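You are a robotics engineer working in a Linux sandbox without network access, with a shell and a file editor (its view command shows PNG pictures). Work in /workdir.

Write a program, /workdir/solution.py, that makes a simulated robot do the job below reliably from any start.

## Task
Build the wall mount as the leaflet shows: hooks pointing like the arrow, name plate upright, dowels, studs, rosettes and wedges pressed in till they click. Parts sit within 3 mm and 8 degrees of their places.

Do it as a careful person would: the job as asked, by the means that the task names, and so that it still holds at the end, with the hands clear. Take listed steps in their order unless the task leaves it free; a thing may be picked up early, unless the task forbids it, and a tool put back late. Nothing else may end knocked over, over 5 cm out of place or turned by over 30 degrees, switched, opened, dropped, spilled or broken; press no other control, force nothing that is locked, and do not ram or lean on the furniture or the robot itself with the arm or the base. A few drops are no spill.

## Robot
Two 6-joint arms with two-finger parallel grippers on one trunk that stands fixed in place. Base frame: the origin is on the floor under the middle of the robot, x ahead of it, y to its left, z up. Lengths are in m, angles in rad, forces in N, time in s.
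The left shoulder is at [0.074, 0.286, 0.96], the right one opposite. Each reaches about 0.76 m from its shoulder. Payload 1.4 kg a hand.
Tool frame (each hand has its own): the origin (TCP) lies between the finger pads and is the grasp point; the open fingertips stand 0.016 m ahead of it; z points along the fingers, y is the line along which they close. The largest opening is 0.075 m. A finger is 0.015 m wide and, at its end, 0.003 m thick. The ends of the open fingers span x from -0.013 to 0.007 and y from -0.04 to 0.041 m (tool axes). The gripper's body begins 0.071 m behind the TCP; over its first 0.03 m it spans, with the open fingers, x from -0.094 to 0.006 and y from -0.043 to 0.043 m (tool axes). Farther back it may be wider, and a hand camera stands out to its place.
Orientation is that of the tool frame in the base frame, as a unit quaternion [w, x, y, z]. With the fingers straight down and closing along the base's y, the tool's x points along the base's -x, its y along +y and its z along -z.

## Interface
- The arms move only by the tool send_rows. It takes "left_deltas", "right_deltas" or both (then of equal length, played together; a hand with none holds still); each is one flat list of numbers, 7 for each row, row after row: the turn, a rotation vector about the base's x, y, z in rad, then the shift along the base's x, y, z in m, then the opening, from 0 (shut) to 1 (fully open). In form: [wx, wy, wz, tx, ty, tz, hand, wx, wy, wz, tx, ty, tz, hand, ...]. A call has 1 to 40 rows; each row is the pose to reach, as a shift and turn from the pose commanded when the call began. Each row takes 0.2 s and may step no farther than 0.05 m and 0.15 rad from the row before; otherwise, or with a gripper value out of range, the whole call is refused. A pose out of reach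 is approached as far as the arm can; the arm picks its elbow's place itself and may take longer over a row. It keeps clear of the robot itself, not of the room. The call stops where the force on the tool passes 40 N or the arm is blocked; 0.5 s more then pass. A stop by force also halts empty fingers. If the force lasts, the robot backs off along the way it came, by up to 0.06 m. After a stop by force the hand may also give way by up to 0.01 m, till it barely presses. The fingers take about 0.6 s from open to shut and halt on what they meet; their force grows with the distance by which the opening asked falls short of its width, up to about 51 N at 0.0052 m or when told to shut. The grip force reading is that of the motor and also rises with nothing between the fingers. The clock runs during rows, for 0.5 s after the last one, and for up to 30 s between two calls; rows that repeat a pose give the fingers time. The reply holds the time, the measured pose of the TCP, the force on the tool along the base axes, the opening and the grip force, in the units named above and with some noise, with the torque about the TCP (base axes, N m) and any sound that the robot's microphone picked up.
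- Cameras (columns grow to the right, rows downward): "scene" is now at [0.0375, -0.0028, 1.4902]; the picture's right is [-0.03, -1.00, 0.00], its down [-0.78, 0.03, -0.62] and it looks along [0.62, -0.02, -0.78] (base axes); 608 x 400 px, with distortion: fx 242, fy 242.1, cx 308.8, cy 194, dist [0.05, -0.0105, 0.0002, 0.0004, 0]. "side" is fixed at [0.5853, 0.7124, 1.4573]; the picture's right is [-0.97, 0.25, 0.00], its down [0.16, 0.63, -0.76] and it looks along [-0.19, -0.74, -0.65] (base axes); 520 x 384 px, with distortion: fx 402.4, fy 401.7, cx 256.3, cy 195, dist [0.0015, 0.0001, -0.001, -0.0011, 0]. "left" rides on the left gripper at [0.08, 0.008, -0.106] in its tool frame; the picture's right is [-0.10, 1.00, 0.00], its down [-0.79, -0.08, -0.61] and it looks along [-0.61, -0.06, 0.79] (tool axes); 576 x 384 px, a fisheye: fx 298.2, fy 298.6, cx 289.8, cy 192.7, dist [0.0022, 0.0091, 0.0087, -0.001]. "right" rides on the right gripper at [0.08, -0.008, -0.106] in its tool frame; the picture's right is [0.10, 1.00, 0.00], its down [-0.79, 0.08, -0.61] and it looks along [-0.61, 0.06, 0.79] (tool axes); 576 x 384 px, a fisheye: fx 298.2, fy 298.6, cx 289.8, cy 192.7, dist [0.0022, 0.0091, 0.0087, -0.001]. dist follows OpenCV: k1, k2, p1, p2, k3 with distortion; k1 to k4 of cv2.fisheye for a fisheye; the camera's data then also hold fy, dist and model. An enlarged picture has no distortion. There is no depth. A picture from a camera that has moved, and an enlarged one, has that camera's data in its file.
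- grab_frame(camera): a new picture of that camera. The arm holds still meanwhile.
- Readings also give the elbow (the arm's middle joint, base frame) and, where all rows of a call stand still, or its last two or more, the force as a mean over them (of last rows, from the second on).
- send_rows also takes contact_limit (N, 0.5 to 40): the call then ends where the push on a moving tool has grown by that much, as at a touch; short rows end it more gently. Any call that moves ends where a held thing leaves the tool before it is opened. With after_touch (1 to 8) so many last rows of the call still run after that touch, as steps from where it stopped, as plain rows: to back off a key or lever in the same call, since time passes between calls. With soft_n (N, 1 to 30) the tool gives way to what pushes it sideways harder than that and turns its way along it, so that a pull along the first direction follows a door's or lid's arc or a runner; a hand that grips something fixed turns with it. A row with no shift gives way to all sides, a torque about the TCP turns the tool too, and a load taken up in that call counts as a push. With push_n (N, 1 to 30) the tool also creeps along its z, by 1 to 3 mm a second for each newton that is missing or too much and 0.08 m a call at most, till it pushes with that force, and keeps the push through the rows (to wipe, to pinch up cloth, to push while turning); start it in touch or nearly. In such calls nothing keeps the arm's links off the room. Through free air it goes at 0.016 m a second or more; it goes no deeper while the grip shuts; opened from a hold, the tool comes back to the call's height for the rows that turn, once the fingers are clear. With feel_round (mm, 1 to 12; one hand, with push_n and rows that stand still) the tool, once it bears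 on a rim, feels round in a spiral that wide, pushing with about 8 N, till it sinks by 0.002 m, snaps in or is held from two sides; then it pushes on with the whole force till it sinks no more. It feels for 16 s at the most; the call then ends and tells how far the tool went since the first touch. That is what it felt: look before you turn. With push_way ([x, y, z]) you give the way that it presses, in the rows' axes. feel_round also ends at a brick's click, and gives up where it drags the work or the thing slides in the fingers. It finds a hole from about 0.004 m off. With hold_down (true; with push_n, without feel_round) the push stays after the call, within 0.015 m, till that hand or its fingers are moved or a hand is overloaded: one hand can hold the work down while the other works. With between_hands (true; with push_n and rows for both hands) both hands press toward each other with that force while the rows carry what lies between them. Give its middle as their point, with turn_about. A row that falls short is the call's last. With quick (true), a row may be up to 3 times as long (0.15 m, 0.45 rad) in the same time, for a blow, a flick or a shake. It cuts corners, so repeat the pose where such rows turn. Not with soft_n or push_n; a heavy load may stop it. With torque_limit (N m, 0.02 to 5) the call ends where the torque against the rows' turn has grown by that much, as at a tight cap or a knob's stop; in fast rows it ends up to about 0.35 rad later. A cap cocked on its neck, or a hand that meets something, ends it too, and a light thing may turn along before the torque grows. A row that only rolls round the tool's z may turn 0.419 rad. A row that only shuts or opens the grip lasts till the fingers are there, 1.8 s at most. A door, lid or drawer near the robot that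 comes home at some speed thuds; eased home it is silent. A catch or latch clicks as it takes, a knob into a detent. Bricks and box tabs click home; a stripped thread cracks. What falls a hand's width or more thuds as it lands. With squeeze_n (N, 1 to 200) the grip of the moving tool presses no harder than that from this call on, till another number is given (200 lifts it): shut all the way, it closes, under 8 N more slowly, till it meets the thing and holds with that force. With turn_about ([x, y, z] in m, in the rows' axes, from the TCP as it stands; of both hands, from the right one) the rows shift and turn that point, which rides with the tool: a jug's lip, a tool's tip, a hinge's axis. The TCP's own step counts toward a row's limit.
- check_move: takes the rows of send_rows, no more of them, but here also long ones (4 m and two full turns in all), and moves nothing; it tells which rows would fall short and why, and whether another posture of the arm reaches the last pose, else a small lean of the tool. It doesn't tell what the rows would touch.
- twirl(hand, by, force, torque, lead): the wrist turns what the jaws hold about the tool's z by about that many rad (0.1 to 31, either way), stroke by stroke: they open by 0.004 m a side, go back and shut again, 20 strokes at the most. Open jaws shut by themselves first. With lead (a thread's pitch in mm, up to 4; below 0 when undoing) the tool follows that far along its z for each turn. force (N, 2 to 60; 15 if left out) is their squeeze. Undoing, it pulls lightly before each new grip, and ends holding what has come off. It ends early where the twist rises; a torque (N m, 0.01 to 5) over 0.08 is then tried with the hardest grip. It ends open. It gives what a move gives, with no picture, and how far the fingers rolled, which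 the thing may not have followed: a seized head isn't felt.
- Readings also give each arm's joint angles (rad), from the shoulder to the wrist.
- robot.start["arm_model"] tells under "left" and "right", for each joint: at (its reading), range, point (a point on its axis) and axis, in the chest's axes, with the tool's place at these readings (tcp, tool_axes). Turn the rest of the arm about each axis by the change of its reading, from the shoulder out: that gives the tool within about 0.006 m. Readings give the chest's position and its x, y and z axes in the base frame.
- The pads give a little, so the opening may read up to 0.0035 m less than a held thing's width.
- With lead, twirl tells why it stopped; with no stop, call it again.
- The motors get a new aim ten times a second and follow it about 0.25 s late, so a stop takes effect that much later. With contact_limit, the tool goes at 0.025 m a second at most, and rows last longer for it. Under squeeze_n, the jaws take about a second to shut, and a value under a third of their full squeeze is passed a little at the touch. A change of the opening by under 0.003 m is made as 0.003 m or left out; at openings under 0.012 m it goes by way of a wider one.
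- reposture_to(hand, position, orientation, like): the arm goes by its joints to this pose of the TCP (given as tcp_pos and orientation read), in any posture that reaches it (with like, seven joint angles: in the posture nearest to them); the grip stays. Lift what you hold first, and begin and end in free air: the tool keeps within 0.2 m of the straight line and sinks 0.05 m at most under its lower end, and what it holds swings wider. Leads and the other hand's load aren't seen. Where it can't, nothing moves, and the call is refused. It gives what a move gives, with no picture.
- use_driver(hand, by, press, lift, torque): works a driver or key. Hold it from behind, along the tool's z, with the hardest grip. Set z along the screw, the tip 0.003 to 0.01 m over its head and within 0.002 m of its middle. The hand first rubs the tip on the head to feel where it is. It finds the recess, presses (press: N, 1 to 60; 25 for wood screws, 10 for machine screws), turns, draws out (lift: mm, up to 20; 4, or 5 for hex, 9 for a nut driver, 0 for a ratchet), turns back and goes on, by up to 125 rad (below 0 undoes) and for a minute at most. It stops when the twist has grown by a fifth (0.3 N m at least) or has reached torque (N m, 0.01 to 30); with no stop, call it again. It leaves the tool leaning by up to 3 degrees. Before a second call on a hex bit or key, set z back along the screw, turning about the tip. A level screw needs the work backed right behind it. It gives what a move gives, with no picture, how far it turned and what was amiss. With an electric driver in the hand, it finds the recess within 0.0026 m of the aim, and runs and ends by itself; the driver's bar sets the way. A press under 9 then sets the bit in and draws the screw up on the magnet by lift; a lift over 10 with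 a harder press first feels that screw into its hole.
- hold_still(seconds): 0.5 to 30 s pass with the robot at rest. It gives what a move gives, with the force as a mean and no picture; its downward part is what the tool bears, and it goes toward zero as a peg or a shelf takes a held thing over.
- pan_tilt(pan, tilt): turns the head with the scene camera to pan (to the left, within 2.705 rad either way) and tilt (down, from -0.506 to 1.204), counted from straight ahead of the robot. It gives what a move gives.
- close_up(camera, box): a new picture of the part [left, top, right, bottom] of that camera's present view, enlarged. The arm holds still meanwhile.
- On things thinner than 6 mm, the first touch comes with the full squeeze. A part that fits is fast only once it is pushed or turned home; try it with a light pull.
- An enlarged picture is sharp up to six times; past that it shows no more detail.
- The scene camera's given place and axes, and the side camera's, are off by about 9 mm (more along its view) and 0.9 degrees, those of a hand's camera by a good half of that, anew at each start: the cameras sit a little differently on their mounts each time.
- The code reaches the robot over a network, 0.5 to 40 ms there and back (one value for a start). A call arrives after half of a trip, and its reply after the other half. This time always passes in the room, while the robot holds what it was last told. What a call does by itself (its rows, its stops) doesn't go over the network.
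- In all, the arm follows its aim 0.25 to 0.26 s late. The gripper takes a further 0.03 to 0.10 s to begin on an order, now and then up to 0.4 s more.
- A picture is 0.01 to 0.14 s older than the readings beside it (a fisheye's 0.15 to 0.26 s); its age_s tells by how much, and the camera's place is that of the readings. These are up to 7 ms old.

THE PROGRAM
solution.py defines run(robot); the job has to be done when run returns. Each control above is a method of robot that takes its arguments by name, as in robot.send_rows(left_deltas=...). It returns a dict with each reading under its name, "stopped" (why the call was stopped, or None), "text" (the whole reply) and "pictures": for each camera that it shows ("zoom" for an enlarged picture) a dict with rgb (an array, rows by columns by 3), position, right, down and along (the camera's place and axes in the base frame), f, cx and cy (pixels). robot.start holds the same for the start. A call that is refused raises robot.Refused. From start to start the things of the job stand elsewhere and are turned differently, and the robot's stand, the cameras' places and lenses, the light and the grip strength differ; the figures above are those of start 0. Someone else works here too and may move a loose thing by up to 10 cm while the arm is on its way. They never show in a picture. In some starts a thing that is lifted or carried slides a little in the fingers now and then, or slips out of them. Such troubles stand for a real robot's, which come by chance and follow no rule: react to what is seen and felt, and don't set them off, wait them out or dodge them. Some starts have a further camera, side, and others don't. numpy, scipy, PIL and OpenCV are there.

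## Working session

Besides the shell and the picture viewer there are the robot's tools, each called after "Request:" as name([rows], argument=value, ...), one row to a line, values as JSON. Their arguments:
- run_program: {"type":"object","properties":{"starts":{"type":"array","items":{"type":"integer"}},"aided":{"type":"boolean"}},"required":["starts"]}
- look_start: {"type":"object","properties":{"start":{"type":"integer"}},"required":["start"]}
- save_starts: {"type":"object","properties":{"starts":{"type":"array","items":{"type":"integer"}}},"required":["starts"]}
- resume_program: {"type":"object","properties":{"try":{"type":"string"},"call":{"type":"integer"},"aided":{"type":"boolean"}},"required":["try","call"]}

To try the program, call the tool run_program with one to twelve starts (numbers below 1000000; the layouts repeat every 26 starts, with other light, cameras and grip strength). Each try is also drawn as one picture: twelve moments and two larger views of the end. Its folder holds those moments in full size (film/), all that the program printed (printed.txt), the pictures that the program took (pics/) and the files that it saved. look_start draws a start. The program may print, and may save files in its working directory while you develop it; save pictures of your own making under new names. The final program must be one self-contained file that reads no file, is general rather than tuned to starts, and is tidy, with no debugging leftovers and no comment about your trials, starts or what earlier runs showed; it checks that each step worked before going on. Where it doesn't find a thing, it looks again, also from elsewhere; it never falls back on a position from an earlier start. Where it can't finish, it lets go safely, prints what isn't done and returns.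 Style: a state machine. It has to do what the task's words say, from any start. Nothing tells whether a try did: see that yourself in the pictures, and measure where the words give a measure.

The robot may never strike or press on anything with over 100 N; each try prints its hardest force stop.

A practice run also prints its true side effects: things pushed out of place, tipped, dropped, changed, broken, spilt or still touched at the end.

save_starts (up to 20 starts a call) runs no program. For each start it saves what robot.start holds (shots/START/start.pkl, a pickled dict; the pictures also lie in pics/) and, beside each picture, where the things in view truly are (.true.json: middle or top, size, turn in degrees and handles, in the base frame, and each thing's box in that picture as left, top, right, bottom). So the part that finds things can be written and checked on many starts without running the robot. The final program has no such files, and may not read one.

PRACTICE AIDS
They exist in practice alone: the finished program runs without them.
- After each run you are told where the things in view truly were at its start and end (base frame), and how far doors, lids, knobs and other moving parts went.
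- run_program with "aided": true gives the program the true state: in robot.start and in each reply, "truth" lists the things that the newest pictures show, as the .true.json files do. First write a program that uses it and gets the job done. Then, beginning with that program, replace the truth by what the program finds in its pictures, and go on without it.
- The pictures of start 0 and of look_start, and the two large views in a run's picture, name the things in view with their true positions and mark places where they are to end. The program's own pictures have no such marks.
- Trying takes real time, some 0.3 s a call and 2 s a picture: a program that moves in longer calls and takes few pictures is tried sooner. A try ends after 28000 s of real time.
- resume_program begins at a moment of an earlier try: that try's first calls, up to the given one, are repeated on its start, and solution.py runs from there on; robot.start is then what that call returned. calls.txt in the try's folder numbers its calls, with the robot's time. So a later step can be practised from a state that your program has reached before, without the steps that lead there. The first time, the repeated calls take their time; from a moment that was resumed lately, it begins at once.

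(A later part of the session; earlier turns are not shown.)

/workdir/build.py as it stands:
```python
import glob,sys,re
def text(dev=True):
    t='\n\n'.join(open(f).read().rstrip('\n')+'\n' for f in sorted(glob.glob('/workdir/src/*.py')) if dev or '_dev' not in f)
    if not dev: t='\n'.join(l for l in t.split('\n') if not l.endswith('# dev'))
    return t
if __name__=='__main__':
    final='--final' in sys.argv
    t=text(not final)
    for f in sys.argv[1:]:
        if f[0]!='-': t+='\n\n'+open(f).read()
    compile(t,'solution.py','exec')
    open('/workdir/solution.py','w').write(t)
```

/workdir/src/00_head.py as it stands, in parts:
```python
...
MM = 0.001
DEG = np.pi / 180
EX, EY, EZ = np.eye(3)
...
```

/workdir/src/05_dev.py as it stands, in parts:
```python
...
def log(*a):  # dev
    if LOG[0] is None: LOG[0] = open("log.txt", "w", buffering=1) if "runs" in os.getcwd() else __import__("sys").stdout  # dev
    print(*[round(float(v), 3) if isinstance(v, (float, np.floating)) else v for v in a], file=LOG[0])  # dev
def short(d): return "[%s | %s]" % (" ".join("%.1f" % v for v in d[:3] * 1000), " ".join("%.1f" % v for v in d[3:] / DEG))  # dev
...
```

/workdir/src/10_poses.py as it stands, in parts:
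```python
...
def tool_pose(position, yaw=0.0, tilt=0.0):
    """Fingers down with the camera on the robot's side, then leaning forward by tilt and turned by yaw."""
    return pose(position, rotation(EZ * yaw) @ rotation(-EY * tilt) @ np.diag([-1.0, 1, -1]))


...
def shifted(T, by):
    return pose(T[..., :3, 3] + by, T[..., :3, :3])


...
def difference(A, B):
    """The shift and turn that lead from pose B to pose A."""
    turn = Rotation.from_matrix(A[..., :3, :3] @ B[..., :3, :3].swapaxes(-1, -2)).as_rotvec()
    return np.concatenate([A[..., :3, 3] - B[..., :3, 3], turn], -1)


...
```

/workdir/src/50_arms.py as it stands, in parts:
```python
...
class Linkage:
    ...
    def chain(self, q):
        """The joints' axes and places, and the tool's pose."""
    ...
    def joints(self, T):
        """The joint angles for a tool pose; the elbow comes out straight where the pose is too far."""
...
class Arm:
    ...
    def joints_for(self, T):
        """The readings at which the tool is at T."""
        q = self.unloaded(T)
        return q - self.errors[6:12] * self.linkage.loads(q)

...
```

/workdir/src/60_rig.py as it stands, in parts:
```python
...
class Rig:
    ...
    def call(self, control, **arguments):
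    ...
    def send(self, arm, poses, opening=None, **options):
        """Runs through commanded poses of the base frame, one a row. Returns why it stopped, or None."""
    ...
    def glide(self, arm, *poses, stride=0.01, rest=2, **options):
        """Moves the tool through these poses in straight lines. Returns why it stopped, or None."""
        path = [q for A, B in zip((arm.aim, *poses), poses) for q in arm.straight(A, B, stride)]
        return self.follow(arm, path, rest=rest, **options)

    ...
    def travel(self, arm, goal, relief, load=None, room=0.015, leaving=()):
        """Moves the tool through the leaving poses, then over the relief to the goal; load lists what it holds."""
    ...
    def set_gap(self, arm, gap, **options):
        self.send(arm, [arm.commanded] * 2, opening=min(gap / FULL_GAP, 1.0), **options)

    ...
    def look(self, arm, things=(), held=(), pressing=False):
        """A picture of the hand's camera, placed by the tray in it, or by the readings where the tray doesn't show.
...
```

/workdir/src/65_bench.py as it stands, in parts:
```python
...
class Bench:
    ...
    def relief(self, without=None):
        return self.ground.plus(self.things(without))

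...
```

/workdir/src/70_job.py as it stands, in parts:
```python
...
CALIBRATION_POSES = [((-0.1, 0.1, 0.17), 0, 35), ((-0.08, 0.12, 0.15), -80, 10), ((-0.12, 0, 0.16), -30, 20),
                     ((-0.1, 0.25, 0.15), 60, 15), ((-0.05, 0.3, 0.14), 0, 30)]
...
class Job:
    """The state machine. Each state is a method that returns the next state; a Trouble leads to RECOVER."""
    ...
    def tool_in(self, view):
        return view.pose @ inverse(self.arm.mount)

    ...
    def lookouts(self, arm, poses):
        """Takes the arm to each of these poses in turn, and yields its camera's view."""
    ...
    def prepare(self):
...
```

Request:
run_program(starts=[19])

```text
start 19: the program ran to its end; ended at 370 s after 320 calls; force stops 0; side effects: none; picture: runs/010_start19/film.png
truly, at the start (base frame, m): walnut batten middle [0.518, 0.243, 0.758], turned -90.0 degrees; pine hook middle [0.417, 0.416, 0.786], turned -94.0 degrees; pine hook middle [0.383, 0.204, 0.786], turned 19.0 degrees; walnut batten middle [0.518, -0.247, 0.758], turned -90.0 degrees; pine hook middle [0.606, 0.382, 0.786], turned -145.0 degrees; pine hook middle [0.39, 0.263, 0.786], turned 69.0 degrees; name plate middle [0.342, -0.014, 0.755], turned -96.0 degrees; maple dowel middle [0.402, -0.105, 0.768], turned 152.0 degrees; maple dowel middle [0.483, -0.344, 0.768], turned 104.0 degrees; maple dowel middle [0.385, -0.21, 0.768], turned 70.0 degrees; maple dowel middle [0.68, -0.302, 0.757], turned 133.0 degrees; red wedge middle [0.393, -0.38, 0.769], turned -90.0 degrees; red wedge middle [0.463, -0.38, 0.769], turned -90.0 degrees; red wedge middle [0.533, -0.38, 0.769], turned -90.0 degrees; red wedge middle [0.603, -0.38, 0.769], turned -90.0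 degrees; brass stud middle [0.42, 0.129, 0.766], turned -100.0 degrees
truly, at the end (base frame, m): walnut batten middle [0.518, 0.243, 0.758], turned -90.0 degrees; pine hook middle [0.417, 0.416, 0.786], turned -94.0 degrees; pine hook middle [0.383, 0.204, 0.786], turned 19.0 degrees; walnut batten middle [0.518, -0.247, 0.758], turned -90.0 degrees; pine hook middle [0.606, 0.382, 0.786], turned -145.0 degrees; pine hook middle [0.39, 0.263, 0.786], turned 69.0 degrees; name plate middle [0.342, -0.014, 0.755], turned -96.0 degrees; maple dowel middle [0.617, 0.073, 0.774], turned 154.0 degrees; maple dowel middle [0.617, -0.077, 0.774], turned 179.0 degrees; maple dowel middle [0.459, -0.077, 0.774], turned 71.0 degrees; maple dowel middle [0.458, 0.073, 0.774], turned 148.0 degrees; red wedge middle [0.393, -0.38, 0.769], turned -90.0 degrees; red wedge middle [0.463, -0.38, 0.769], turned -90.0 degrees; red wedge middle [0.533, -0.38, 0.769], turned -90.0 degrees; red wedge middle [0.603, -0.38, 0.769], turned -90.0 degrees; brass stud middle [0.42, 0.129, 0.766], turned -100.0 degrees
check: the dowel is not where it was let go
search: no loose dowel is to be seen
search: no loose dowel is to be seen
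Not done: 1 x dowel, 2 x batten, 1 x plate, 2 x stud, 2 x rosette, 4 x hook, 4 x wedge
```

```bash
cd /workdir && grep -v -E "grab_frame|close_up|^     lag" runs/010_start19/log.txt | sed -n '20,400p' | grep -v -E "^look|^  #" | cut -c1-220
```

```text
    stud [1.1]
    stud [0.95]
    dowel [0.94]
    dowel [1.01]
    dowel [0.96]
    dowel [0.93]
found batten 1.145 [ -20.1 -245.     7.1] [ 0. -0.  1.] -0.014
found batten 1.184 [-20.  245.1   7.1] [0. 0. 1.] 0.005
found hook 1.093 [ 67.3 384.7  35. ] [ 0. -0.  1.] -53.392
found hook 0.925 [-120.8  418.7   35. ] [-0. -0.  1.] -4.517
found hook 0.863 [-148.6  264.8   35. ] [-0.  0.  1.] 159.475
found hook 1.122 [-154.7  205.6   35. ] [0. 0. 1.] 109.497
found plate 1.385 [-195.8  -11.9    4.6] [ 0. -0.  1.] -6.298
found wedge 1.296 [  65.2 -378.2   18. ] [0. 0. 1.] -0.08
found wedge 1.445 [  -4.9 -378.2   18. ] [0. 0. 1.] -0.322
found wedge 1.415 [ -75.  -378.2   18. ] [0. 0. 1.] 0.038
found wedge 1.437 [-145.  -378.2   18. ] [0. 0. 1.] 0.019
found rosette 1.025 [-197.1 -300.1   12. ] [-0.  0.  1.] -0.204
found rosette 0.878 [-35.7 335.3  12. ] [ 0. -0.  1.] -0.088
found stud 1.101 [-205.9 -360.3    4. ] [-0.  0.  1.] 0.012
found stud 0.951 [-117.8  131.    15. ] [0. 0. 1.] 0.017
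found dowel 0.941 [ -55.  -342.2   17. ] [ 0. -0.  1.] 0.017
found dowel 1.01 [ 142.  -300.2    6. ] [ 0. -0.  1.] -0.073
found dowel 0.957 [-136.1 -103.1   17. ] [-0. -0.  1.] 0.032
found dowel 0.926 [-153.2 -208.2   17. ] [-0. -0.  1.] -0.014
== CALIBRATE None 17 s
mount left [ 3.501  0.356  4.969 -5.743  3.211  0.688] 0.831
mount right [ 1.187 -0.826 -6.561 -0.046 -8.555  5.358] 0.805
== PLAN None 71 s
route dowel 1.225 [(np.int64(1), [79.0, -75.0, 6.0], 1.0)]
plan right 1.225 width 12.0 ('+30/-60', 7.0, array([ -55. , -342.1,    0. ])) ('+30/15', 7.0, array([ 79., -75.,   6.])) grip [-4.634  0.    33.026]
== APPROACH dowel 72 s
refit dowel [-0.2 -0.0 -0.0 | -0.1 0.2 -0.0] 92 0.411 at [ -55.2 -342.1   -0. ]
refit dowel [0.0 -0.1 0.0 | 0.0 0.2 -0.0] 174 0.411 at [ -55.1 -342.3    0. ]
== GRASP dowel 78 s
miss [-0.7 -0.7 -0.0 | -0.3 0.1 0.1]
  slid? [0.5 -0.5 1.1 | -0.1 -0.2 0.0] 0.511 39 [0.8 -0.9 1.0 | -0.5 -0.5 0.0] 0.666 38
held [-1.5 0.2 -0.3 | -0.1 -0.7 0.1] 0.666 at [ -55.4 -341.5    0.7] axis [0.1 0.7]
== CARRY dowel 84 s
== ALIGN dowel 89 s
held [0.1 0.0 -0.0 | -0.0 0.3 0.0] 0.689 at [ 78.4 -75.1  31.4] axis [0.4 0.4]
miss [-0.6 -0.1 10.4 | -0.4 0.4 -0.3]
held [-0.0 -0.0 -0.0 | 0.0 0.0 -0.0] 0.661 at [ 78.1 -76.7  22.9] axis [0.2 0.1]
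miss [-0.9 -1.7 1.9 | -0.1 0.2 -0.0]
held [0.0 -0.0 -0.0 | 0.0 0.1 -0.0] 0.66 at [ 80.  -75.8  22.7] axis [-0.2 -0.1]
miss [1.0 -0.8 1.7 | 0.1 -0.2 -0.0]
held [0.0 0.0 -0.0 | -0.0 0.0 0.0] 0.63 at [ 80.6 -75.5  23.8] axis [-0.2 -0.2]
miss [1.6 -0.5 2.8 | 0.2 -0.2 0.0]
held [0.0 -0.0 -0.0 | -0.0 0.0 0.0] 0.637 at [ 78.  -75.8  19.4] axis [ 0.2 -0.1]
miss [-1.0 -0.8 -1.6 | 0.1 0.2 0.0]
held [-0.0 -0.0 -0.0 | 0.0 -0.0 -0.0] 0.664 at [ 80.1 -74.7  23. ] axis [-0.1 -0.1]
miss [1.1 0.3 2.0 | 0.1 -0.1 0.0]
held [-0.1 0.0 0.0 | -0.0 -0.3 0.0] 0.635 at [ 77.9 -75.7  18.4] axis [ 0. -0.]
miss [-1.1 -0.7 -2.6 | 0.0 0.0 0.0]
held [0.1 -0.0 -0.0 | 0.0 0.2 -0.0] 0.656 at [ 80.1 -74.5  22.9] axis [-0.2 -0.1]
miss [1.1 0.5 1.9 | 0.1 -0.2 0.0]
held [-0.0 -0.0 -0.0 | 0.0 -0.0 -0.0] 0.649 at [ 78.4 -74.3  20.6] axis [0.2 0.2]
miss [-0.6 0.7 -0.4 | -0.2 0.2 0.1]
== ENTER dowel 127 s
held [-0.0 -0.0 -0.0 | 0.0 -0.0 -0.0] 0.638 at [ 78.6 -75.2  18.2] axis [-0.2  0.2]
BLOCKED
== ALIGN dowel 133 s
held [0.0 -0.0 -0.0 | 0.0 0.0 -0.0] 0.658 at [ 79.3 -74.7  22.7] axis [-0.1  0.2]
miss [0.3 0.3 1.7 | -0.2 -0.1 0.0]
== ENTER dowel 135 s
held [-0.0 0.0 0.0 | -0.0 -0.1 0.0] 0.599 at [ 78.4 -75.5  17. ] axis [-0.1  0.2]
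== PUSH dowel 140 s
held [0.0 0.0 -0.0 | 0.0 0.0 -0.0] 0.563 at [ 78.4 -75.4   6.1] axis [-0.2  0.2]
== RELEASE dowel 150 s
== CHECK dowel 152 s
refit dowel [0.0 -0.3 -0.1 | -0.3 0.2 -0.0] 64 0.555 at [ 78.5 -75.8   6.1]
placed dowel [-0.5 -0.8 0.1 | -0.5 0.0 -0.0] home True clicked True
== SURVEY dowel 154 s
== PLAN None 162 s
route dowel 1.235 [(np.int64(0), [79.0, 75.0, 6.0], 1.0)]
plan left 1.235 width 12.0 ('+30/-30', 7.0, array([-136.1, -103.1,    0. ])) ('+30/-30', 7.0, array([79., 75.,  6.])) grip [-4.634  0.    33.026]
== APPROACH dowel 162 s
refit dowel [0.2 0.0 0.0 | 0.0 -0.3 -0.0] 75 0.474 at [-135.9 -103.1    0. ]
refit dowel [-0.0 -0.0 0.1 | -0.3 0.1 -0.0] 140 0.49 at [-135.9 -103.1    0.1]
== GRASP dowel 172 s
miss [0.3 0.2 -1.7 | -0.0 -0.2 0.3]
miss [0.1 0.3 -1.5 | -0.0 -0.2 0.3]
miss [0.1 -0.5 0.2 | 0.0 -0.1 -0.1]
held [-0.1 -0.1 -0.1 | -0.0 0.0 0.0] 0.482 at [-136.9 -103.7    0.6] axis [0.  0.1]
== CARRY dowel 181 s
== ALIGN dowel 185 s
held [0.1 0.0 0.0 | -0.0 0.2 0.0] 0.529 at [80.5 77.4 35.4] axis [-0.3  0.1]
miss [1.5 2.4 14.4 | -0.1 -0.3 0.4]
held [0.0 0.0 -0.0 | -0.0 0.1 0.0] 0.556 at [78.7 76.6 24.3] axis [ 0.5 -0.1]
miss [-0.3 1.6 3.3 | 0.1 0.5 0.0]
held [0.0 -0.0 -0.0 | 0.1 0.1 -0.0] 0.474 at [77.7 75.  18.9] axis [ 0.5 -0.2]
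miss [-1.3 -0.0 -2.1 | 0.2 0.5 -0.4]
held [-0.0 0.0 0.0 | -0.0 -0.1 0.0] 0.517 at [79.4 73.9 22.3] axis [-0.1  0.3]
miss [0.4 -1.1 1.3 | -0.3 -0.1 -0.0]
held [0.0 0.0 -0.0 | -0.0 0.0 0.0] 0.484 at [79.7 74.9 23.1] axis [-0.2 -0. ]
miss [0.7 -0.1 2.1 | 0.0 -0.2 0.1]
held [-0.0 -0.0 0.0 | -0.0 -0.1 0.0] 0.502 at [77.9 75.6 19.3] axis [ 0.  -0.1]
miss [-1.1 0.6 -1.7 | 0.1 0.0 0.1]
held [0.0 0.0 -0.0 | 0.0 0.0 -0.0] 0.519 at [79.8 74.6 22.1] axis [-0.2 -0. ]
miss [0.8 -0.4 1.1 | 0.0 -0.2 -0.2]
held [-0.0 0.0 0.0 | -0.0 -0.1 0.0] 0.541 at [78.3 75.2 18.3] axis [-0.1 -0.1]
miss [-0.7 0.2 -2.7 | 0.1 -0.1 -0.2]
held [-0.0 -0.0 -0.0 | 0.0 -0.0 -0.0] 0.533 at [78.2 74.7 20. ] axis [-0.   0.2]
miss [-0.8 -0.3 -1.0 | -0.2 -0.0 0.2]
== ENTER dowel 223 s
held [-0.1 0.0 0.0 | -0.0 -0.2 0.0] 0.485 at [79.  75.2 16.1] axis [-0.3  0.1]
== PUSH dowel 227 s
held [-0.0 0.0 0.0 | 0.0 -0.1 -0.0] 0.6 at [79.1 75.2  5.8] axis [0. 0.]
== RELEASE dowel 236 s
== CHECK dowel 237 s
refit dowel [-0.2 -0.0 0.0 | 0.3 0.2 -0.0] 64 0.422 at [79.  75.2  5.9]
placed dowel [-0.0 0.2 -0.1 | 0.2 0.2 0.0] home True clicked True
== SURVEY dowel 238 s
== PLAN None 245 s
route dowel 1.001 [(np.int64(1), [-79.0, -75.0, 6.0], 1.0)]
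plan right 1.001 width 12.0 ('+0/-0', 7.0, array([-153.2, -208.2,    0. ])) ('+0/-0', 7.0, array([-79., -75.,   6.])) grip [ 1.  0. 34.]
== APPROACH dowel 247 s
refit dowel [0.1 0.2 -0.0 | 0.5 -0.1 0.0] 99 0.523 at [-153.1 -207.9   -0. ]
refit dowel [-0.0 0.0 0.0 | -0.1 0.1 0.0] 198 0.513 at [-153.1 -207.9   -0. ]
== GRASP dowel 254 s
miss [0.3 -0.7 0.1 | 0.1 0.1 -0.0]
held [-0.5 0.1 -0.5 | -0.1 0.8 0.0] 0.56 at [-153.5 -208.1    0.2] axis [ 1.  -0.7]
== CARRY dowel 259 s
== ALIGN dowel 262 s
held [-0.4 0.0 -0.1 | -0.1 -0.8 0.0] 0.643 at [-79.7 -74.8  31.5] axis [-0.8 -0.2]
miss [-0.7 0.2 10.5 | 0.2 -0.8 0.3]
held [-0.0 -0.0 -0.0 | 0.0 -0.1 0.0] 0.645 at [-78.  -74.5  25. ] axis [-0.4  0.1]
miss [1.0 0.5 4.0 | -0.1 -0.4 0.0]
held [0.0 -0.0 -0.0 | -0.0 0.0 -0.0] 0.666 at [-78.5 -75.8  22.2] axis [-0.   0.2]
miss [0.5 -0.8 1.2 | -0.2 -0.0 -0.3]
held [-0.0 0.0 -0.0 | 0.0 -0.0 0.0] 0.698 at [-79.8 -76.7  20.3] axis [0.2 0.3]
miss [-0.8 -1.7 -0.7 | -0.3 0.2 -0.0]
held [0.0 0.0 -0.0 | 0.0 0.0 0.0] 0.626 at [-78.  -74.7  22.3] axis [-0.1 -0.2]
miss [1.0 0.3 1.3 | 0.2 -0.1 -0.0]
held [0.0 -0.0 -0.0 | 0.0 -0.0 0.0] 0.656 at [-78.9 -75.1  20.8] axis [ 0.  -0.1]
miss [0.1 -0.1 -0.2 | 0.1 0.0 -0.0]
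== ENTER dowel 283 s
held [-0.1 -0.0 -0.0 | -0.0 -0.3 0.0] 0.598 at [-79.2 -75.1  16.8] axis [-0.1 -0.1]
== PUSH dowel 287 s
held [-0.1 0.0 -0.0 | 0.0 -0.2 0.0] 0.565 at [-79.2 -75.    5.8] axis [-0.2 -0.2]
== RELEASE dowel 297 s
== CHECK dowel 301 s
refit dowel [-0.0 -0.2 -0.9 | 0.2 0.6 0.0] 69 0.298 at [-79.2 -75.2   4.9]
== SURVEY dowel 302 s
    dowel [0.25, -1.0]
== PLAN None 309 s
route dowel 1.307 [(np.int64(1), [-79.0, 75.0, 6.0], 1.0)]
plan right 1.307 width 12.0 ('+35/-15', 7.0, array([ 141.9, -300.2,  -11. ])) ('+35/-0', 7.0, array([-79.,  75.,   6.])) grip [-3.605  0.    35.021]
== APPROACH dowel 310 s
refit dowel [-0.0 -0.1 0.0 | 0.3 0.3 0.0] 99 0.443 at [ 141.9 -300.3  -10.9]
refit dowel [-0.2 0.1 0.1 | 0.1 0.1 0.0] 199 0.527 at [ 141.7 -300.2  -10.8]
== GRASP dowel 318 s
miss [1.3 0.7 0.2 | -0.0 -0.3 -0.0]
miss [-0.7 -0.6 -2.5 | 0.0 0.1 -0.0]
miss [0.9 -0.1 1.0 | -0.1 -0.2 0.1]
held [-0.1 0.2 0.1 | -0.2 -0.5 0.1] 0.589 at [ 141.3 -299.9  -10.2] axis [-0.1 -0.6]
== CARRY dowel 325 s
== ALIGN dowel 330 s
held [-0.1 -0.0 0.1 | -0.0 -0.3 0.0] 0.715 at [-80.1  74.5  30.6] axis [-0.4  0.5]
miss [-1.1 -0.5 9.6 | -0.5 -0.4 0.4]
held [-0.0 -0.0 0.0 | 0.0 -0.2 -0.0] 0.717 at [-79.6  74.2  23.6] axis [-0.2  0.2]
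miss [-0.6 -0.8 2.6 | -0.2 -0.2 -0.0]
held [-0.0 -0.0 0.0 | 0.0 -0.0 -0.0] 0.747 at [-78.9  74.7  22.3] axis [-0.2  0.2]
miss [0.1 -0.3 1.3 | -0.2 -0.2 -0.0]
== ENTER dowel 340 s
held [-0.0 -0.0 0.0 | 0.0 -0.1 -0.0] 0.711 at [-78.7  74.9  18.3] axis [ 0.1 -0.1]
BLOCKED
== ALIGN dowel 345 s
held [0.0 -0.0 -0.0 | 0.0 0.1 -0.0] 0.714 at [-79.   74.5  21.2] axis [0.2 0. ]
miss [-0.0 -0.5 0.2 | -0.0 0.2 -0.0]
== ENTER dowel 347 s
held [-0.0 0.0 0.0 | -0.0 -0.1 0.0] 0.705 at [-78.6  74.9  18.4] axis [ 0.1 -0.1]
BLOCKED
== ALIGN dowel 352 s
held [-0.0 -0.0 0.0 | 0.0 -0.1 -0.0] 0.731 at [-79.9  73.5  21.5] axis [0.2 0.1]
miss [-0.9 -1.5 0.5 | -0.1 0.2 -0.0]
held [0.0 -0.0 -0.0 | 0.0 0.1 -0.0] 0.694 at [-78.4  75.3  26.5] axis [ 0.2 -0. ]
miss [0.6 0.3 5.5 | 0.0 0.2 -0.0]
held [0.0 -0.0 -0.0 | 0.0 0.1 -0.0] 0.732 at [-78.4  73.9  21.4] axis [-0.1  0. ]
miss [0.6 -1.1 0.4 | -0.0 -0.1 -0.2]
held [0.0 -0.0 -0.0 | 0.0 0.0 -0.0] 0.726 at [-77.2  75.7  23. ] axis [-0.2 -0.1]
miss [1.8 0.7 2.0 | 0.1 -0.2 -0.1]
held [-0.0 -0.0 0.0 | 0.0 -0.0 -0.0] 0.708 at [-79.6  74.6  20.1] axis [0.2 0. ]
miss [-0.6 -0.4 -0.9 | -0.0 0.2 -0.0]
== ENTER dowel 368 s
held [-0.0 0.0 -0.0 | -0.0 -0.0 0.0] 0.674 at [-79.5  75.   16.9] axis [ 0.1 -0.1]
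== PUSH dowel 372 s
held [-0.0 -0.0 0.0 | 0.0 -0.0 -0.0] 0.568 at [-79.3  75.    5.8] axis [-0.7  0.7]
== RELEASE dowel 381 s
== CHECK dowel 383 s
refit dowel [-0.0 -0.3 -0.1 | 0.0 -0.2 0.0] 64 0.677 at [-79.3  74.6   5.8]
placed dowel [-0.3 -0.4 -0.2 | -0.6 -0.9 -0.0] home True clicked True
== SURVEY dowel 384 s
    dowel [0.19, -1.0, -1.0, -1.0]
== PLAN None 391 s
== SEARCH None 391 s
```

```bash
cd /workdir && grep -v -E "grab_frame|close_up" runs/010_start19/log.txt | awk '/== ALIGN dowel 89/,/== RELEASE/' | cut -c1-150
```

```text
== ALIGN dowel 89 s
look right False 284 0.817 [-0.8 0.3 0.2 | -0.0 -0.3 0.2]
held [0.1 0.0 -0.0 | -0.0 0.3 0.0] 0.689 at [ 78.4 -75.1  31.4] axis [0.4 0.4]
miss [-0.6 -0.1 10.4 | -0.4 0.4 -0.3]
  #59 t91 right 3 {'contact_limit': 15} at [ 73.9 -78.1  55.6] F [2.4, 0.5, -0.5] gap 10.6/53
     lag [0.1 1.7 1.2 | 0.3 -0.5 0.3]
look right False 280 0.823 [-0.1 -0.1 -0.6 | -0.1 0.1 -0.1]
held [-0.0 -0.0 -0.0 | 0.0 0.0 -0.0] 0.661 at [ 78.1 -76.7  22.9] axis [0.2 0.1]
miss [-0.9 -1.7 1.9 | -0.1 0.2 -0.0]
  #62 t93 right 3 {'contact_limit': 15} at [ 74.9 -76.1  54.6] F [-0.2, -0.4, -0.2] gap 10.6/53
     lag [-0.4 1.2 1.4 | 0.3 -0.3 0.3]
look right False 278 0.82 [0.4 -1.3 0.5 | 0.1 0.0 -0.0]
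held [0.0 -0.0 -0.0 | 0.0 0.1 -0.0] 0.66 at [ 80.  -75.8  22.7] axis [-0.2 -0.1]
miss [1.0 -0.8 1.7 | 0.1 -0.2 -0.0]
  #65 t94 right 3 {'contact_limit': 15} at [ 75.1 -75.7  55.5] F [-1.3, -0.7, 1.1] gap 10.6/53
     lag [-1.5 1.5 -0.8 | 0.1 -0.1 0.2]
look right False 278 0.824 [0.3 -0.4 0.1 | -0.0 -0.1 -0.1]
held [0.0 0.0 -0.0 | -0.0 0.0 0.0] 0.63 at [ 80.6 -75.5  23.8] axis [-0.2 -0.2]
miss [1.6 -0.5 2.8 | 0.2 -0.2 0.0]
  #68 t96 right 3 {'contact_limit': 15} at [ 72.6 -75.2  51.4] F [-0.2, -1.2, -0.5] gap 10.6/53
     lag [-0.4 1.3 0.6 | 0.1 -0.1 0.1]
look right False 260 0.836 [0.3 -1.0 -0.1 | 0.1 0.2 -0.1]
held [0.0 -0.0 -0.0 | -0.0 0.0 0.0] 0.637 at [ 78.  -75.8  19.4] axis [ 0.2 -0.1]
miss [-1.0 -0.8 -1.6 | 0.1 0.2 0.0]
  #71 t97 right 3 {'contact_limit': 15} at [ 74.6 -74.8  54.6] F [-3.1, -0.9, -0.4] gap 10.6/53
     lag [-1.5 1.6 -1.1 | -0.2 -0.1 0.2]
look right False 280 0.821 [0.0 0.4 0.4 | -0.1 -0.2 0.1]
held [-0.0 -0.0 -0.0 | 0.0 -0.0 -0.0] 0.664 at [ 80.1 -74.7  23. ] axis [-0.1 -0.1]
miss [1.1 0.3 2.0 | 0.1 -0.1 0.0]
  #74 t98 right 3 {'contact_limit': 15} at [ 72.3 -75.2  50.5] F [0.0, 0.0, 0.0] gap 10.6/53
     lag [-0.2 1.6 1.0 | -0.1 -0.2 0.1]
look right False 260 0.82 [0.3 -0.7 -0.5 | -0.0 0.2 -0.1]
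held [-0.1 0.0 0.0 | -0.0 -0.3 0.0] 0.635 at [ 77.9 -75.7  18.4] axis [ 0. -0.]
miss [-1.1 -0.7 -2.6 | 0.0 0.0 0.0]
  #77 t100 right 3 {'contact_limit': 15} at [ 74.  -74.4  54.5] F [-2.2, -0.9, 0.5] gap 10.6/53
     lag [-0.9 1.2 -0.6 | -0.3 0.1 0.0]
look right False 279 0.831 [0.3 0.1 0.5 | 0.0 -0.1 -0.0]
held [0.1 -0.0 -0.0 | 0.0 0.2 -0.0] 0.656 at [ 80.1 -74.5  22.9] axis [-0.2 -0.1]
miss [1.1 0.5 1.9 | 0.1 -0.2 0.0]
  #80 t101 right 3 {'contact_limit': 15} at [ 73.  -74.6  52.6] F [-0.2, 0.1, -0.7] gap 10.6/53
     lag [-0.8 0.7 -0.5 | -0.1 -0.0 -0.1]
look right False 278 0.826 [-0.3 0.3 -0.3 | 0.0 0.0 0.0]
held [-0.0 -0.0 -0.0 | 0.0 -0.0 -0.0] 0.649 at [ 78.4 -74.3  20.6] axis [0.2 0.2]
miss [-0.6 0.7 -0.4 | -0.2 0.2 0.1]
  #83 t102 right 3 {'contact_limit': 15} at [ 73.4 -75.3  52.4] F [-1.0, -1.6, -0.6] gap 10.6/53
     lag [-0.7 0.4 0.0 | 0.0 -0.2 -0.1]
== ENTER dowel 127 s
  #84 t104 right 3 {'contact_limit': 12} at [ 73.5 -76.   49.4] F [1.7, 0.2, 3.7] gap 10.6/53
     lag [-0.7 1.0 -2.1 | 0.2 -0.0 0.1]
look right False 259 0.833 [-0.4 0.5 0.7 | 0.0 0.0 0.1]
held [-0.0 -0.0 -0.0 | 0.0 -0.0 -0.0] 0.638 at [ 78.6 -75.2  18.2] axis [-0.2  0.2]
  #87 t105 right 3  at [ 74.1 -75.7  54.4] F [-1.8, -0.3, 0.4] gap 10.6/53
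     lag [-1.3 0.5 -0.1 | 0.2 -0.0 -0.0]
BLOCKED
== ALIGN dowel 133 s
look right False 280 0.828 [-0.3 0.5 0.1 | 0.1 0.0 0.0]
held [0.0 -0.0 -0.0 | 0.0 0.0 -0.0] 0.658 at [ 79.3 -74.7  22.7] axis [-0.1  0.2]
miss [0.3 0.3 1.7 | -0.2 -0.1 0.0]
== ENTER dowel 135 s
  #90 t106 right 3 {'contact_limit': 12} at [ 73.4 -76.1  48.5] F [-0.3, 0.0, 1.6] gap 10.6/53
     lag [-1.0 0.5 -1.4 | 0.5 -0.1 -0.0]
look right False 257 0.832 [-0.2 -0.3 0.3 | -0.0 -0.1 -0.0]
held [-0.0 0.0 0.0 | -0.0 -0.1 0.0] 0.599 at [ 78.4 -75.5  17. ] axis [-0.1  0.2]
== PUSH dowel 140 s
  #93 t108 right 5 {'contact_limit': 22} at [ 73.3 -77.3  40.5] F [-4.3, -1.5, 10.0] gap 10.6/53
     lag [-0.5 1.7 -8.2 | 0.5 0.0 0.1]
  #94 t109 right 4 {'contact_limit': 30} at [ 73.6 -77.   33.8] F [-4.5, -1.6, 16.3] gap 10.6/53 heard: snap
     lag [-0.3 2.6 -10.8 | 0.6 -0.1 0.2]
look right False 252 0.828 [-0.4 0.6 4.1 | -0.0 -0.3 0.1]
held [0.0 0.0 -0.0 | 0.0 0.0 -0.0] 0.563 at [ 78.4 -75.4   6.1] axis [-0.2  0.2]
  #97 t111 right 4  at [ 73.  -77.4  38.8] F [-2.3, -1.2, -2.2] gap 10.6/52
     lag [0.1 0.9 -0.9 | 0.1 -0.5 0.1]
== RELEASE dowel 150 s
```

```bash
cd /workdir && cat > exp/e11.py <<'F'
def run(robot):
    job=Job(robot);job.prepare();rig=job.rig;arm=job.arm=rig.arms[1]
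    for v in job.lookouts(arm,CALIBRATION_POSES): pass
    R=[];rng=np.random.default_rng(0)
    def note(tag,goal):
        v=job.look(True);t=job.tool_in(v);qc=arm.linkage.joints(arm.commanded)
        R.append((tag,goal,t,arm.q,qc));pickle.dump(R,open('r.pkl','wb'))
        log('N',tag,'true-goal',short(difference(t,goal)),'read-cmd',short(difference(arm.read,arm.commanded)),'dq',((arm.q-qc)*1000).round(1))
    def via(poses,rest=2): rig.send(arm,list(arm.linkage.chain(arm.joints_for(np.array(poses+poses[-1:]*rest)))[2]))
    G0=tool_pose((.04,-.075,.085),0,30*DEG)
    rig.travel(arm,G0,job.bench.relief());job.look();arm.offset=np.zeros(6);note('start',G0)
    D=[np.array(d)*MM for d in((0,0,0),(1,.5,0),(-.7,1,0),(0,-1,0),(.3,-.4,.5))]
    for d in D:
        G=shifted(G0,d);via([shifted(G,np.array((0,5,9))*MM)]*2+[G]);note('fast',G)
    for d in D:
        G=shifted(G0,d);via([shifted(G,np.array((0,5,9))*MM*s) for s in(1,1,.8,.6,.4,.25,.12,.05,0)]);note('slow',G)
    for d in D:
        G=shifted(G0,d);via([shifted(G,np.array((0,0,9))*MM*s) for s in(1,1,.8,.6,.4,.25,.12,.05,0)]);note('slowv',G)
    for d in D:
        G=shifted(G0,d);via([shifted(G,np.array((2,3,3))*MM*s) for s in(1,-1,.8,-.7,.6,-.5,.4,-.3,.2,-.1,0)]);note('dither',G)
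    for d in D:
        G=shifted(G0,d);via([G],10);note('wait',G)
    via([shifted(G0,EZ*.012)])
    for k in range(8):
        G=shifted(G0,EZ*(.012-.0015*(k+1)));via([shifted(G,EZ*.001),shifted(G,EZ*.0005),G]);note('step',G)
    for k in range(2): rig.call('hold_still',seconds=2);note('hold',G)
    rig.set_gap(arm,0);G=tool_pose((.0,-.1,.019+.0165),0,30*DEG);rig.glide(arm,shifted(G,EZ*.01));note('above',G)
    for k in(0,4,8,12):
        rig.glide(arm,shifted(G,-EZ*k*MM));note('press%d'%k,G);log('N  F',rig.reply['text'][:0])
        rig.call('hold_still',seconds=2);log('N  F',rig.reply['right_wrist_force']);note('held',G)
    rig.glide(arm,shifted(G,EZ*.05))
F
python3 build.py exp/e11.py
```

```text
(no output)
```

Request:
run_program(starts=[19,11])

```text
start 19: the program ran to its end; ended at 142 s after 116 calls; force stops 0; side effects: none; picture: runs/011_start19/film.png
truly, at the start (base frame, m): walnut batten middle [0.518, 0.243, 0.758], turned -90.0 degrees; pine hook middle [0.417, 0.416, 0.786], turned -94.0 degrees; pine hook middle [0.383, 0.204, 0.786], turned 19.0 degrees; walnut batten middle [0.518, -0.247, 0.758], turned -90.0 degrees; pine hook middle [0.606, 0.382, 0.786], turned -145.0 degrees; pine hook middle [0.39, 0.263, 0.786], turned 69.0 degrees; name plate middle [0.342, -0.014, 0.755], turned -96.0 degrees; maple dowel middle [0.402, -0.105, 0.768], turned 152.0 degrees; maple dowel middle [0.483, -0.344, 0.768], turned 104.0 degrees; maple dowel middle [0.385, -0.21, 0.768], turned 70.0 degrees; maple dowel middle [0.68, -0.302, 0.757], turned 133.0 degrees; red wedge middle [0.393, -0.38, 0.769], turned -90.0 degrees; red wedge middle [0.463, -0.38, 0.769], turned -90.0 degrees; red wedge middle [0.533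, -0.38, 0.769], turned -90.0 degrees; red wedge middle [0.603, -0.38, 0.769], turned -90.0 degrees; brass stud middle [0.42, 0.129, 0.766], turned -100.0 degrees
truly, at the end (base frame, m): walnut batten middle [0.518, 0.243, 0.758], turned -90.0 degrees; pine hook middle [0.417, 0.416, 0.786], turned -94.0 degrees; pine hook middle [0.383, 0.204, 0.786], turned 19.0 degrees; walnut batten middle [0.518, -0.247, 0.758], turned -90.0 degrees; pine hook middle [0.606, 0.382, 0.786], turned -145.0 degrees; pine hook middle [0.39, 0.263, 0.786], turned 69.0 degrees; name plate middle [0.342, -0.014, 0.755], turned -96.0 degrees; maple dowel middle [0.402, -0.105, 0.768], turned 152.0 degrees; maple dowel middle [0.483, -0.344, 0.768], turned 104.0 degrees; maple dowel middle [0.385, -0.21, 0.768], turned 70.0 degrees; maple dowel middle [0.68, -0.302, 0.757], turned 133.0 degrees; red wedge middle [0.393, -0.38, 0.769], turned -90.0 degrees; red wedge middle [0.463, -0.38, 0.769], turned -90.0 degrees; red wedge middle [0.533, -0.38, 0.769], turned -90.0 degrees; red wedge middle [0.603, -0.38, 0.769], turned -90.0 degrees; brass stud middle [0.42, 0.129, 0.766], turned -100.0 degrees

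start 11: the program ran to its end; ended at 143 s after 116 calls; force stops 0; side effects: none; picture: runs/011_start11/film.png
truly, at the start (base frame, m): walnut batten middle [0.518, 0.193, 0.758], turned -90.0 degrees; pine hook middle [0.415, 0.14, 0.786], turned -178.0 degrees; pine hook middle [0.509, 0.286, 0.786], turned 5.0 degrees; walnut batten middle [0.518, -0.297, 0.758], turned -90.0 degrees; pine hook middle [0.603, 0.328, 0.786], turned -70.0 degrees; pine hook middle [0.377, 0.243, 0.786], turned -22.0 degrees; name plate middle [0.36, -0.104, 0.755], turned -154.0 degrees; maple dowel middle [0.34, -0.387, 0.768], turned -166.0 degrees; maple dowel middle [0.378, -0.283, 0.768], turned -44.0 degrees; maple dowel middle [0.634, -0.413, 0.768], turned -27.0 degrees; maple dowel middle [0.642, -0.329, 0.768], turned 5.0 degrees; red wedge middle [0.393, -0.43, 0.769], turned -90.0 degrees; red wedge middle [0.463, -0.43, 0.769], turned -90.0 degrees; red wedge middle [0.533, -0.43, 0.769], turned -90.0 degrees; red wedge middle [0.603, -0.43, 0.769], turned -90.0 degrees; brass stud middle [0.388, 0.183, 0.766], turned 153.0 degrees
truly, at the end (base frame, m): walnut batten middle [0.518, 0.193, 0.758], turned -90.0 degrees; pine hook middle [0.415, 0.14, 0.786], turned -178.0 degrees; pine hook middle [0.509, 0.286, 0.786], turned 5.0 degrees; walnut batten middle [0.518, -0.297, 0.758], turned -90.0 degrees; pine hook middle [0.603, 0.328, 0.786], turned -70.0 degrees; pine hook middle [0.377, 0.243, 0.786], turned -22.0 degrees; name plate middle [0.36, -0.104, 0.755], turned -154.0 degrees; maple dowel middle [0.34, -0.387, 0.768], turned -166.0 degrees; maple dowel middle [0.378, -0.283, 0.768], turned -44.0 degrees; maple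 dowel middle [0.634, -0.413, 0.768], turned -27.0 degrees; maple dowel middle [0.642, -0.329, 0.768], turned 5.0 degrees; red wedge middle [0.393, -0.43, 0.769], turned -90.0 degrees; red wedge middle [0.463, -0.43, 0.769], turned -90.0 degrees; red wedge middle [0.533, -0.43, 0.769], turned -90.0 degrees; red wedge middle [0.603, -0.43, 0.769], turned -90.0 degrees; brass stud middle [0.388, 0.183, 0.766], turned 153.0 degrees
```

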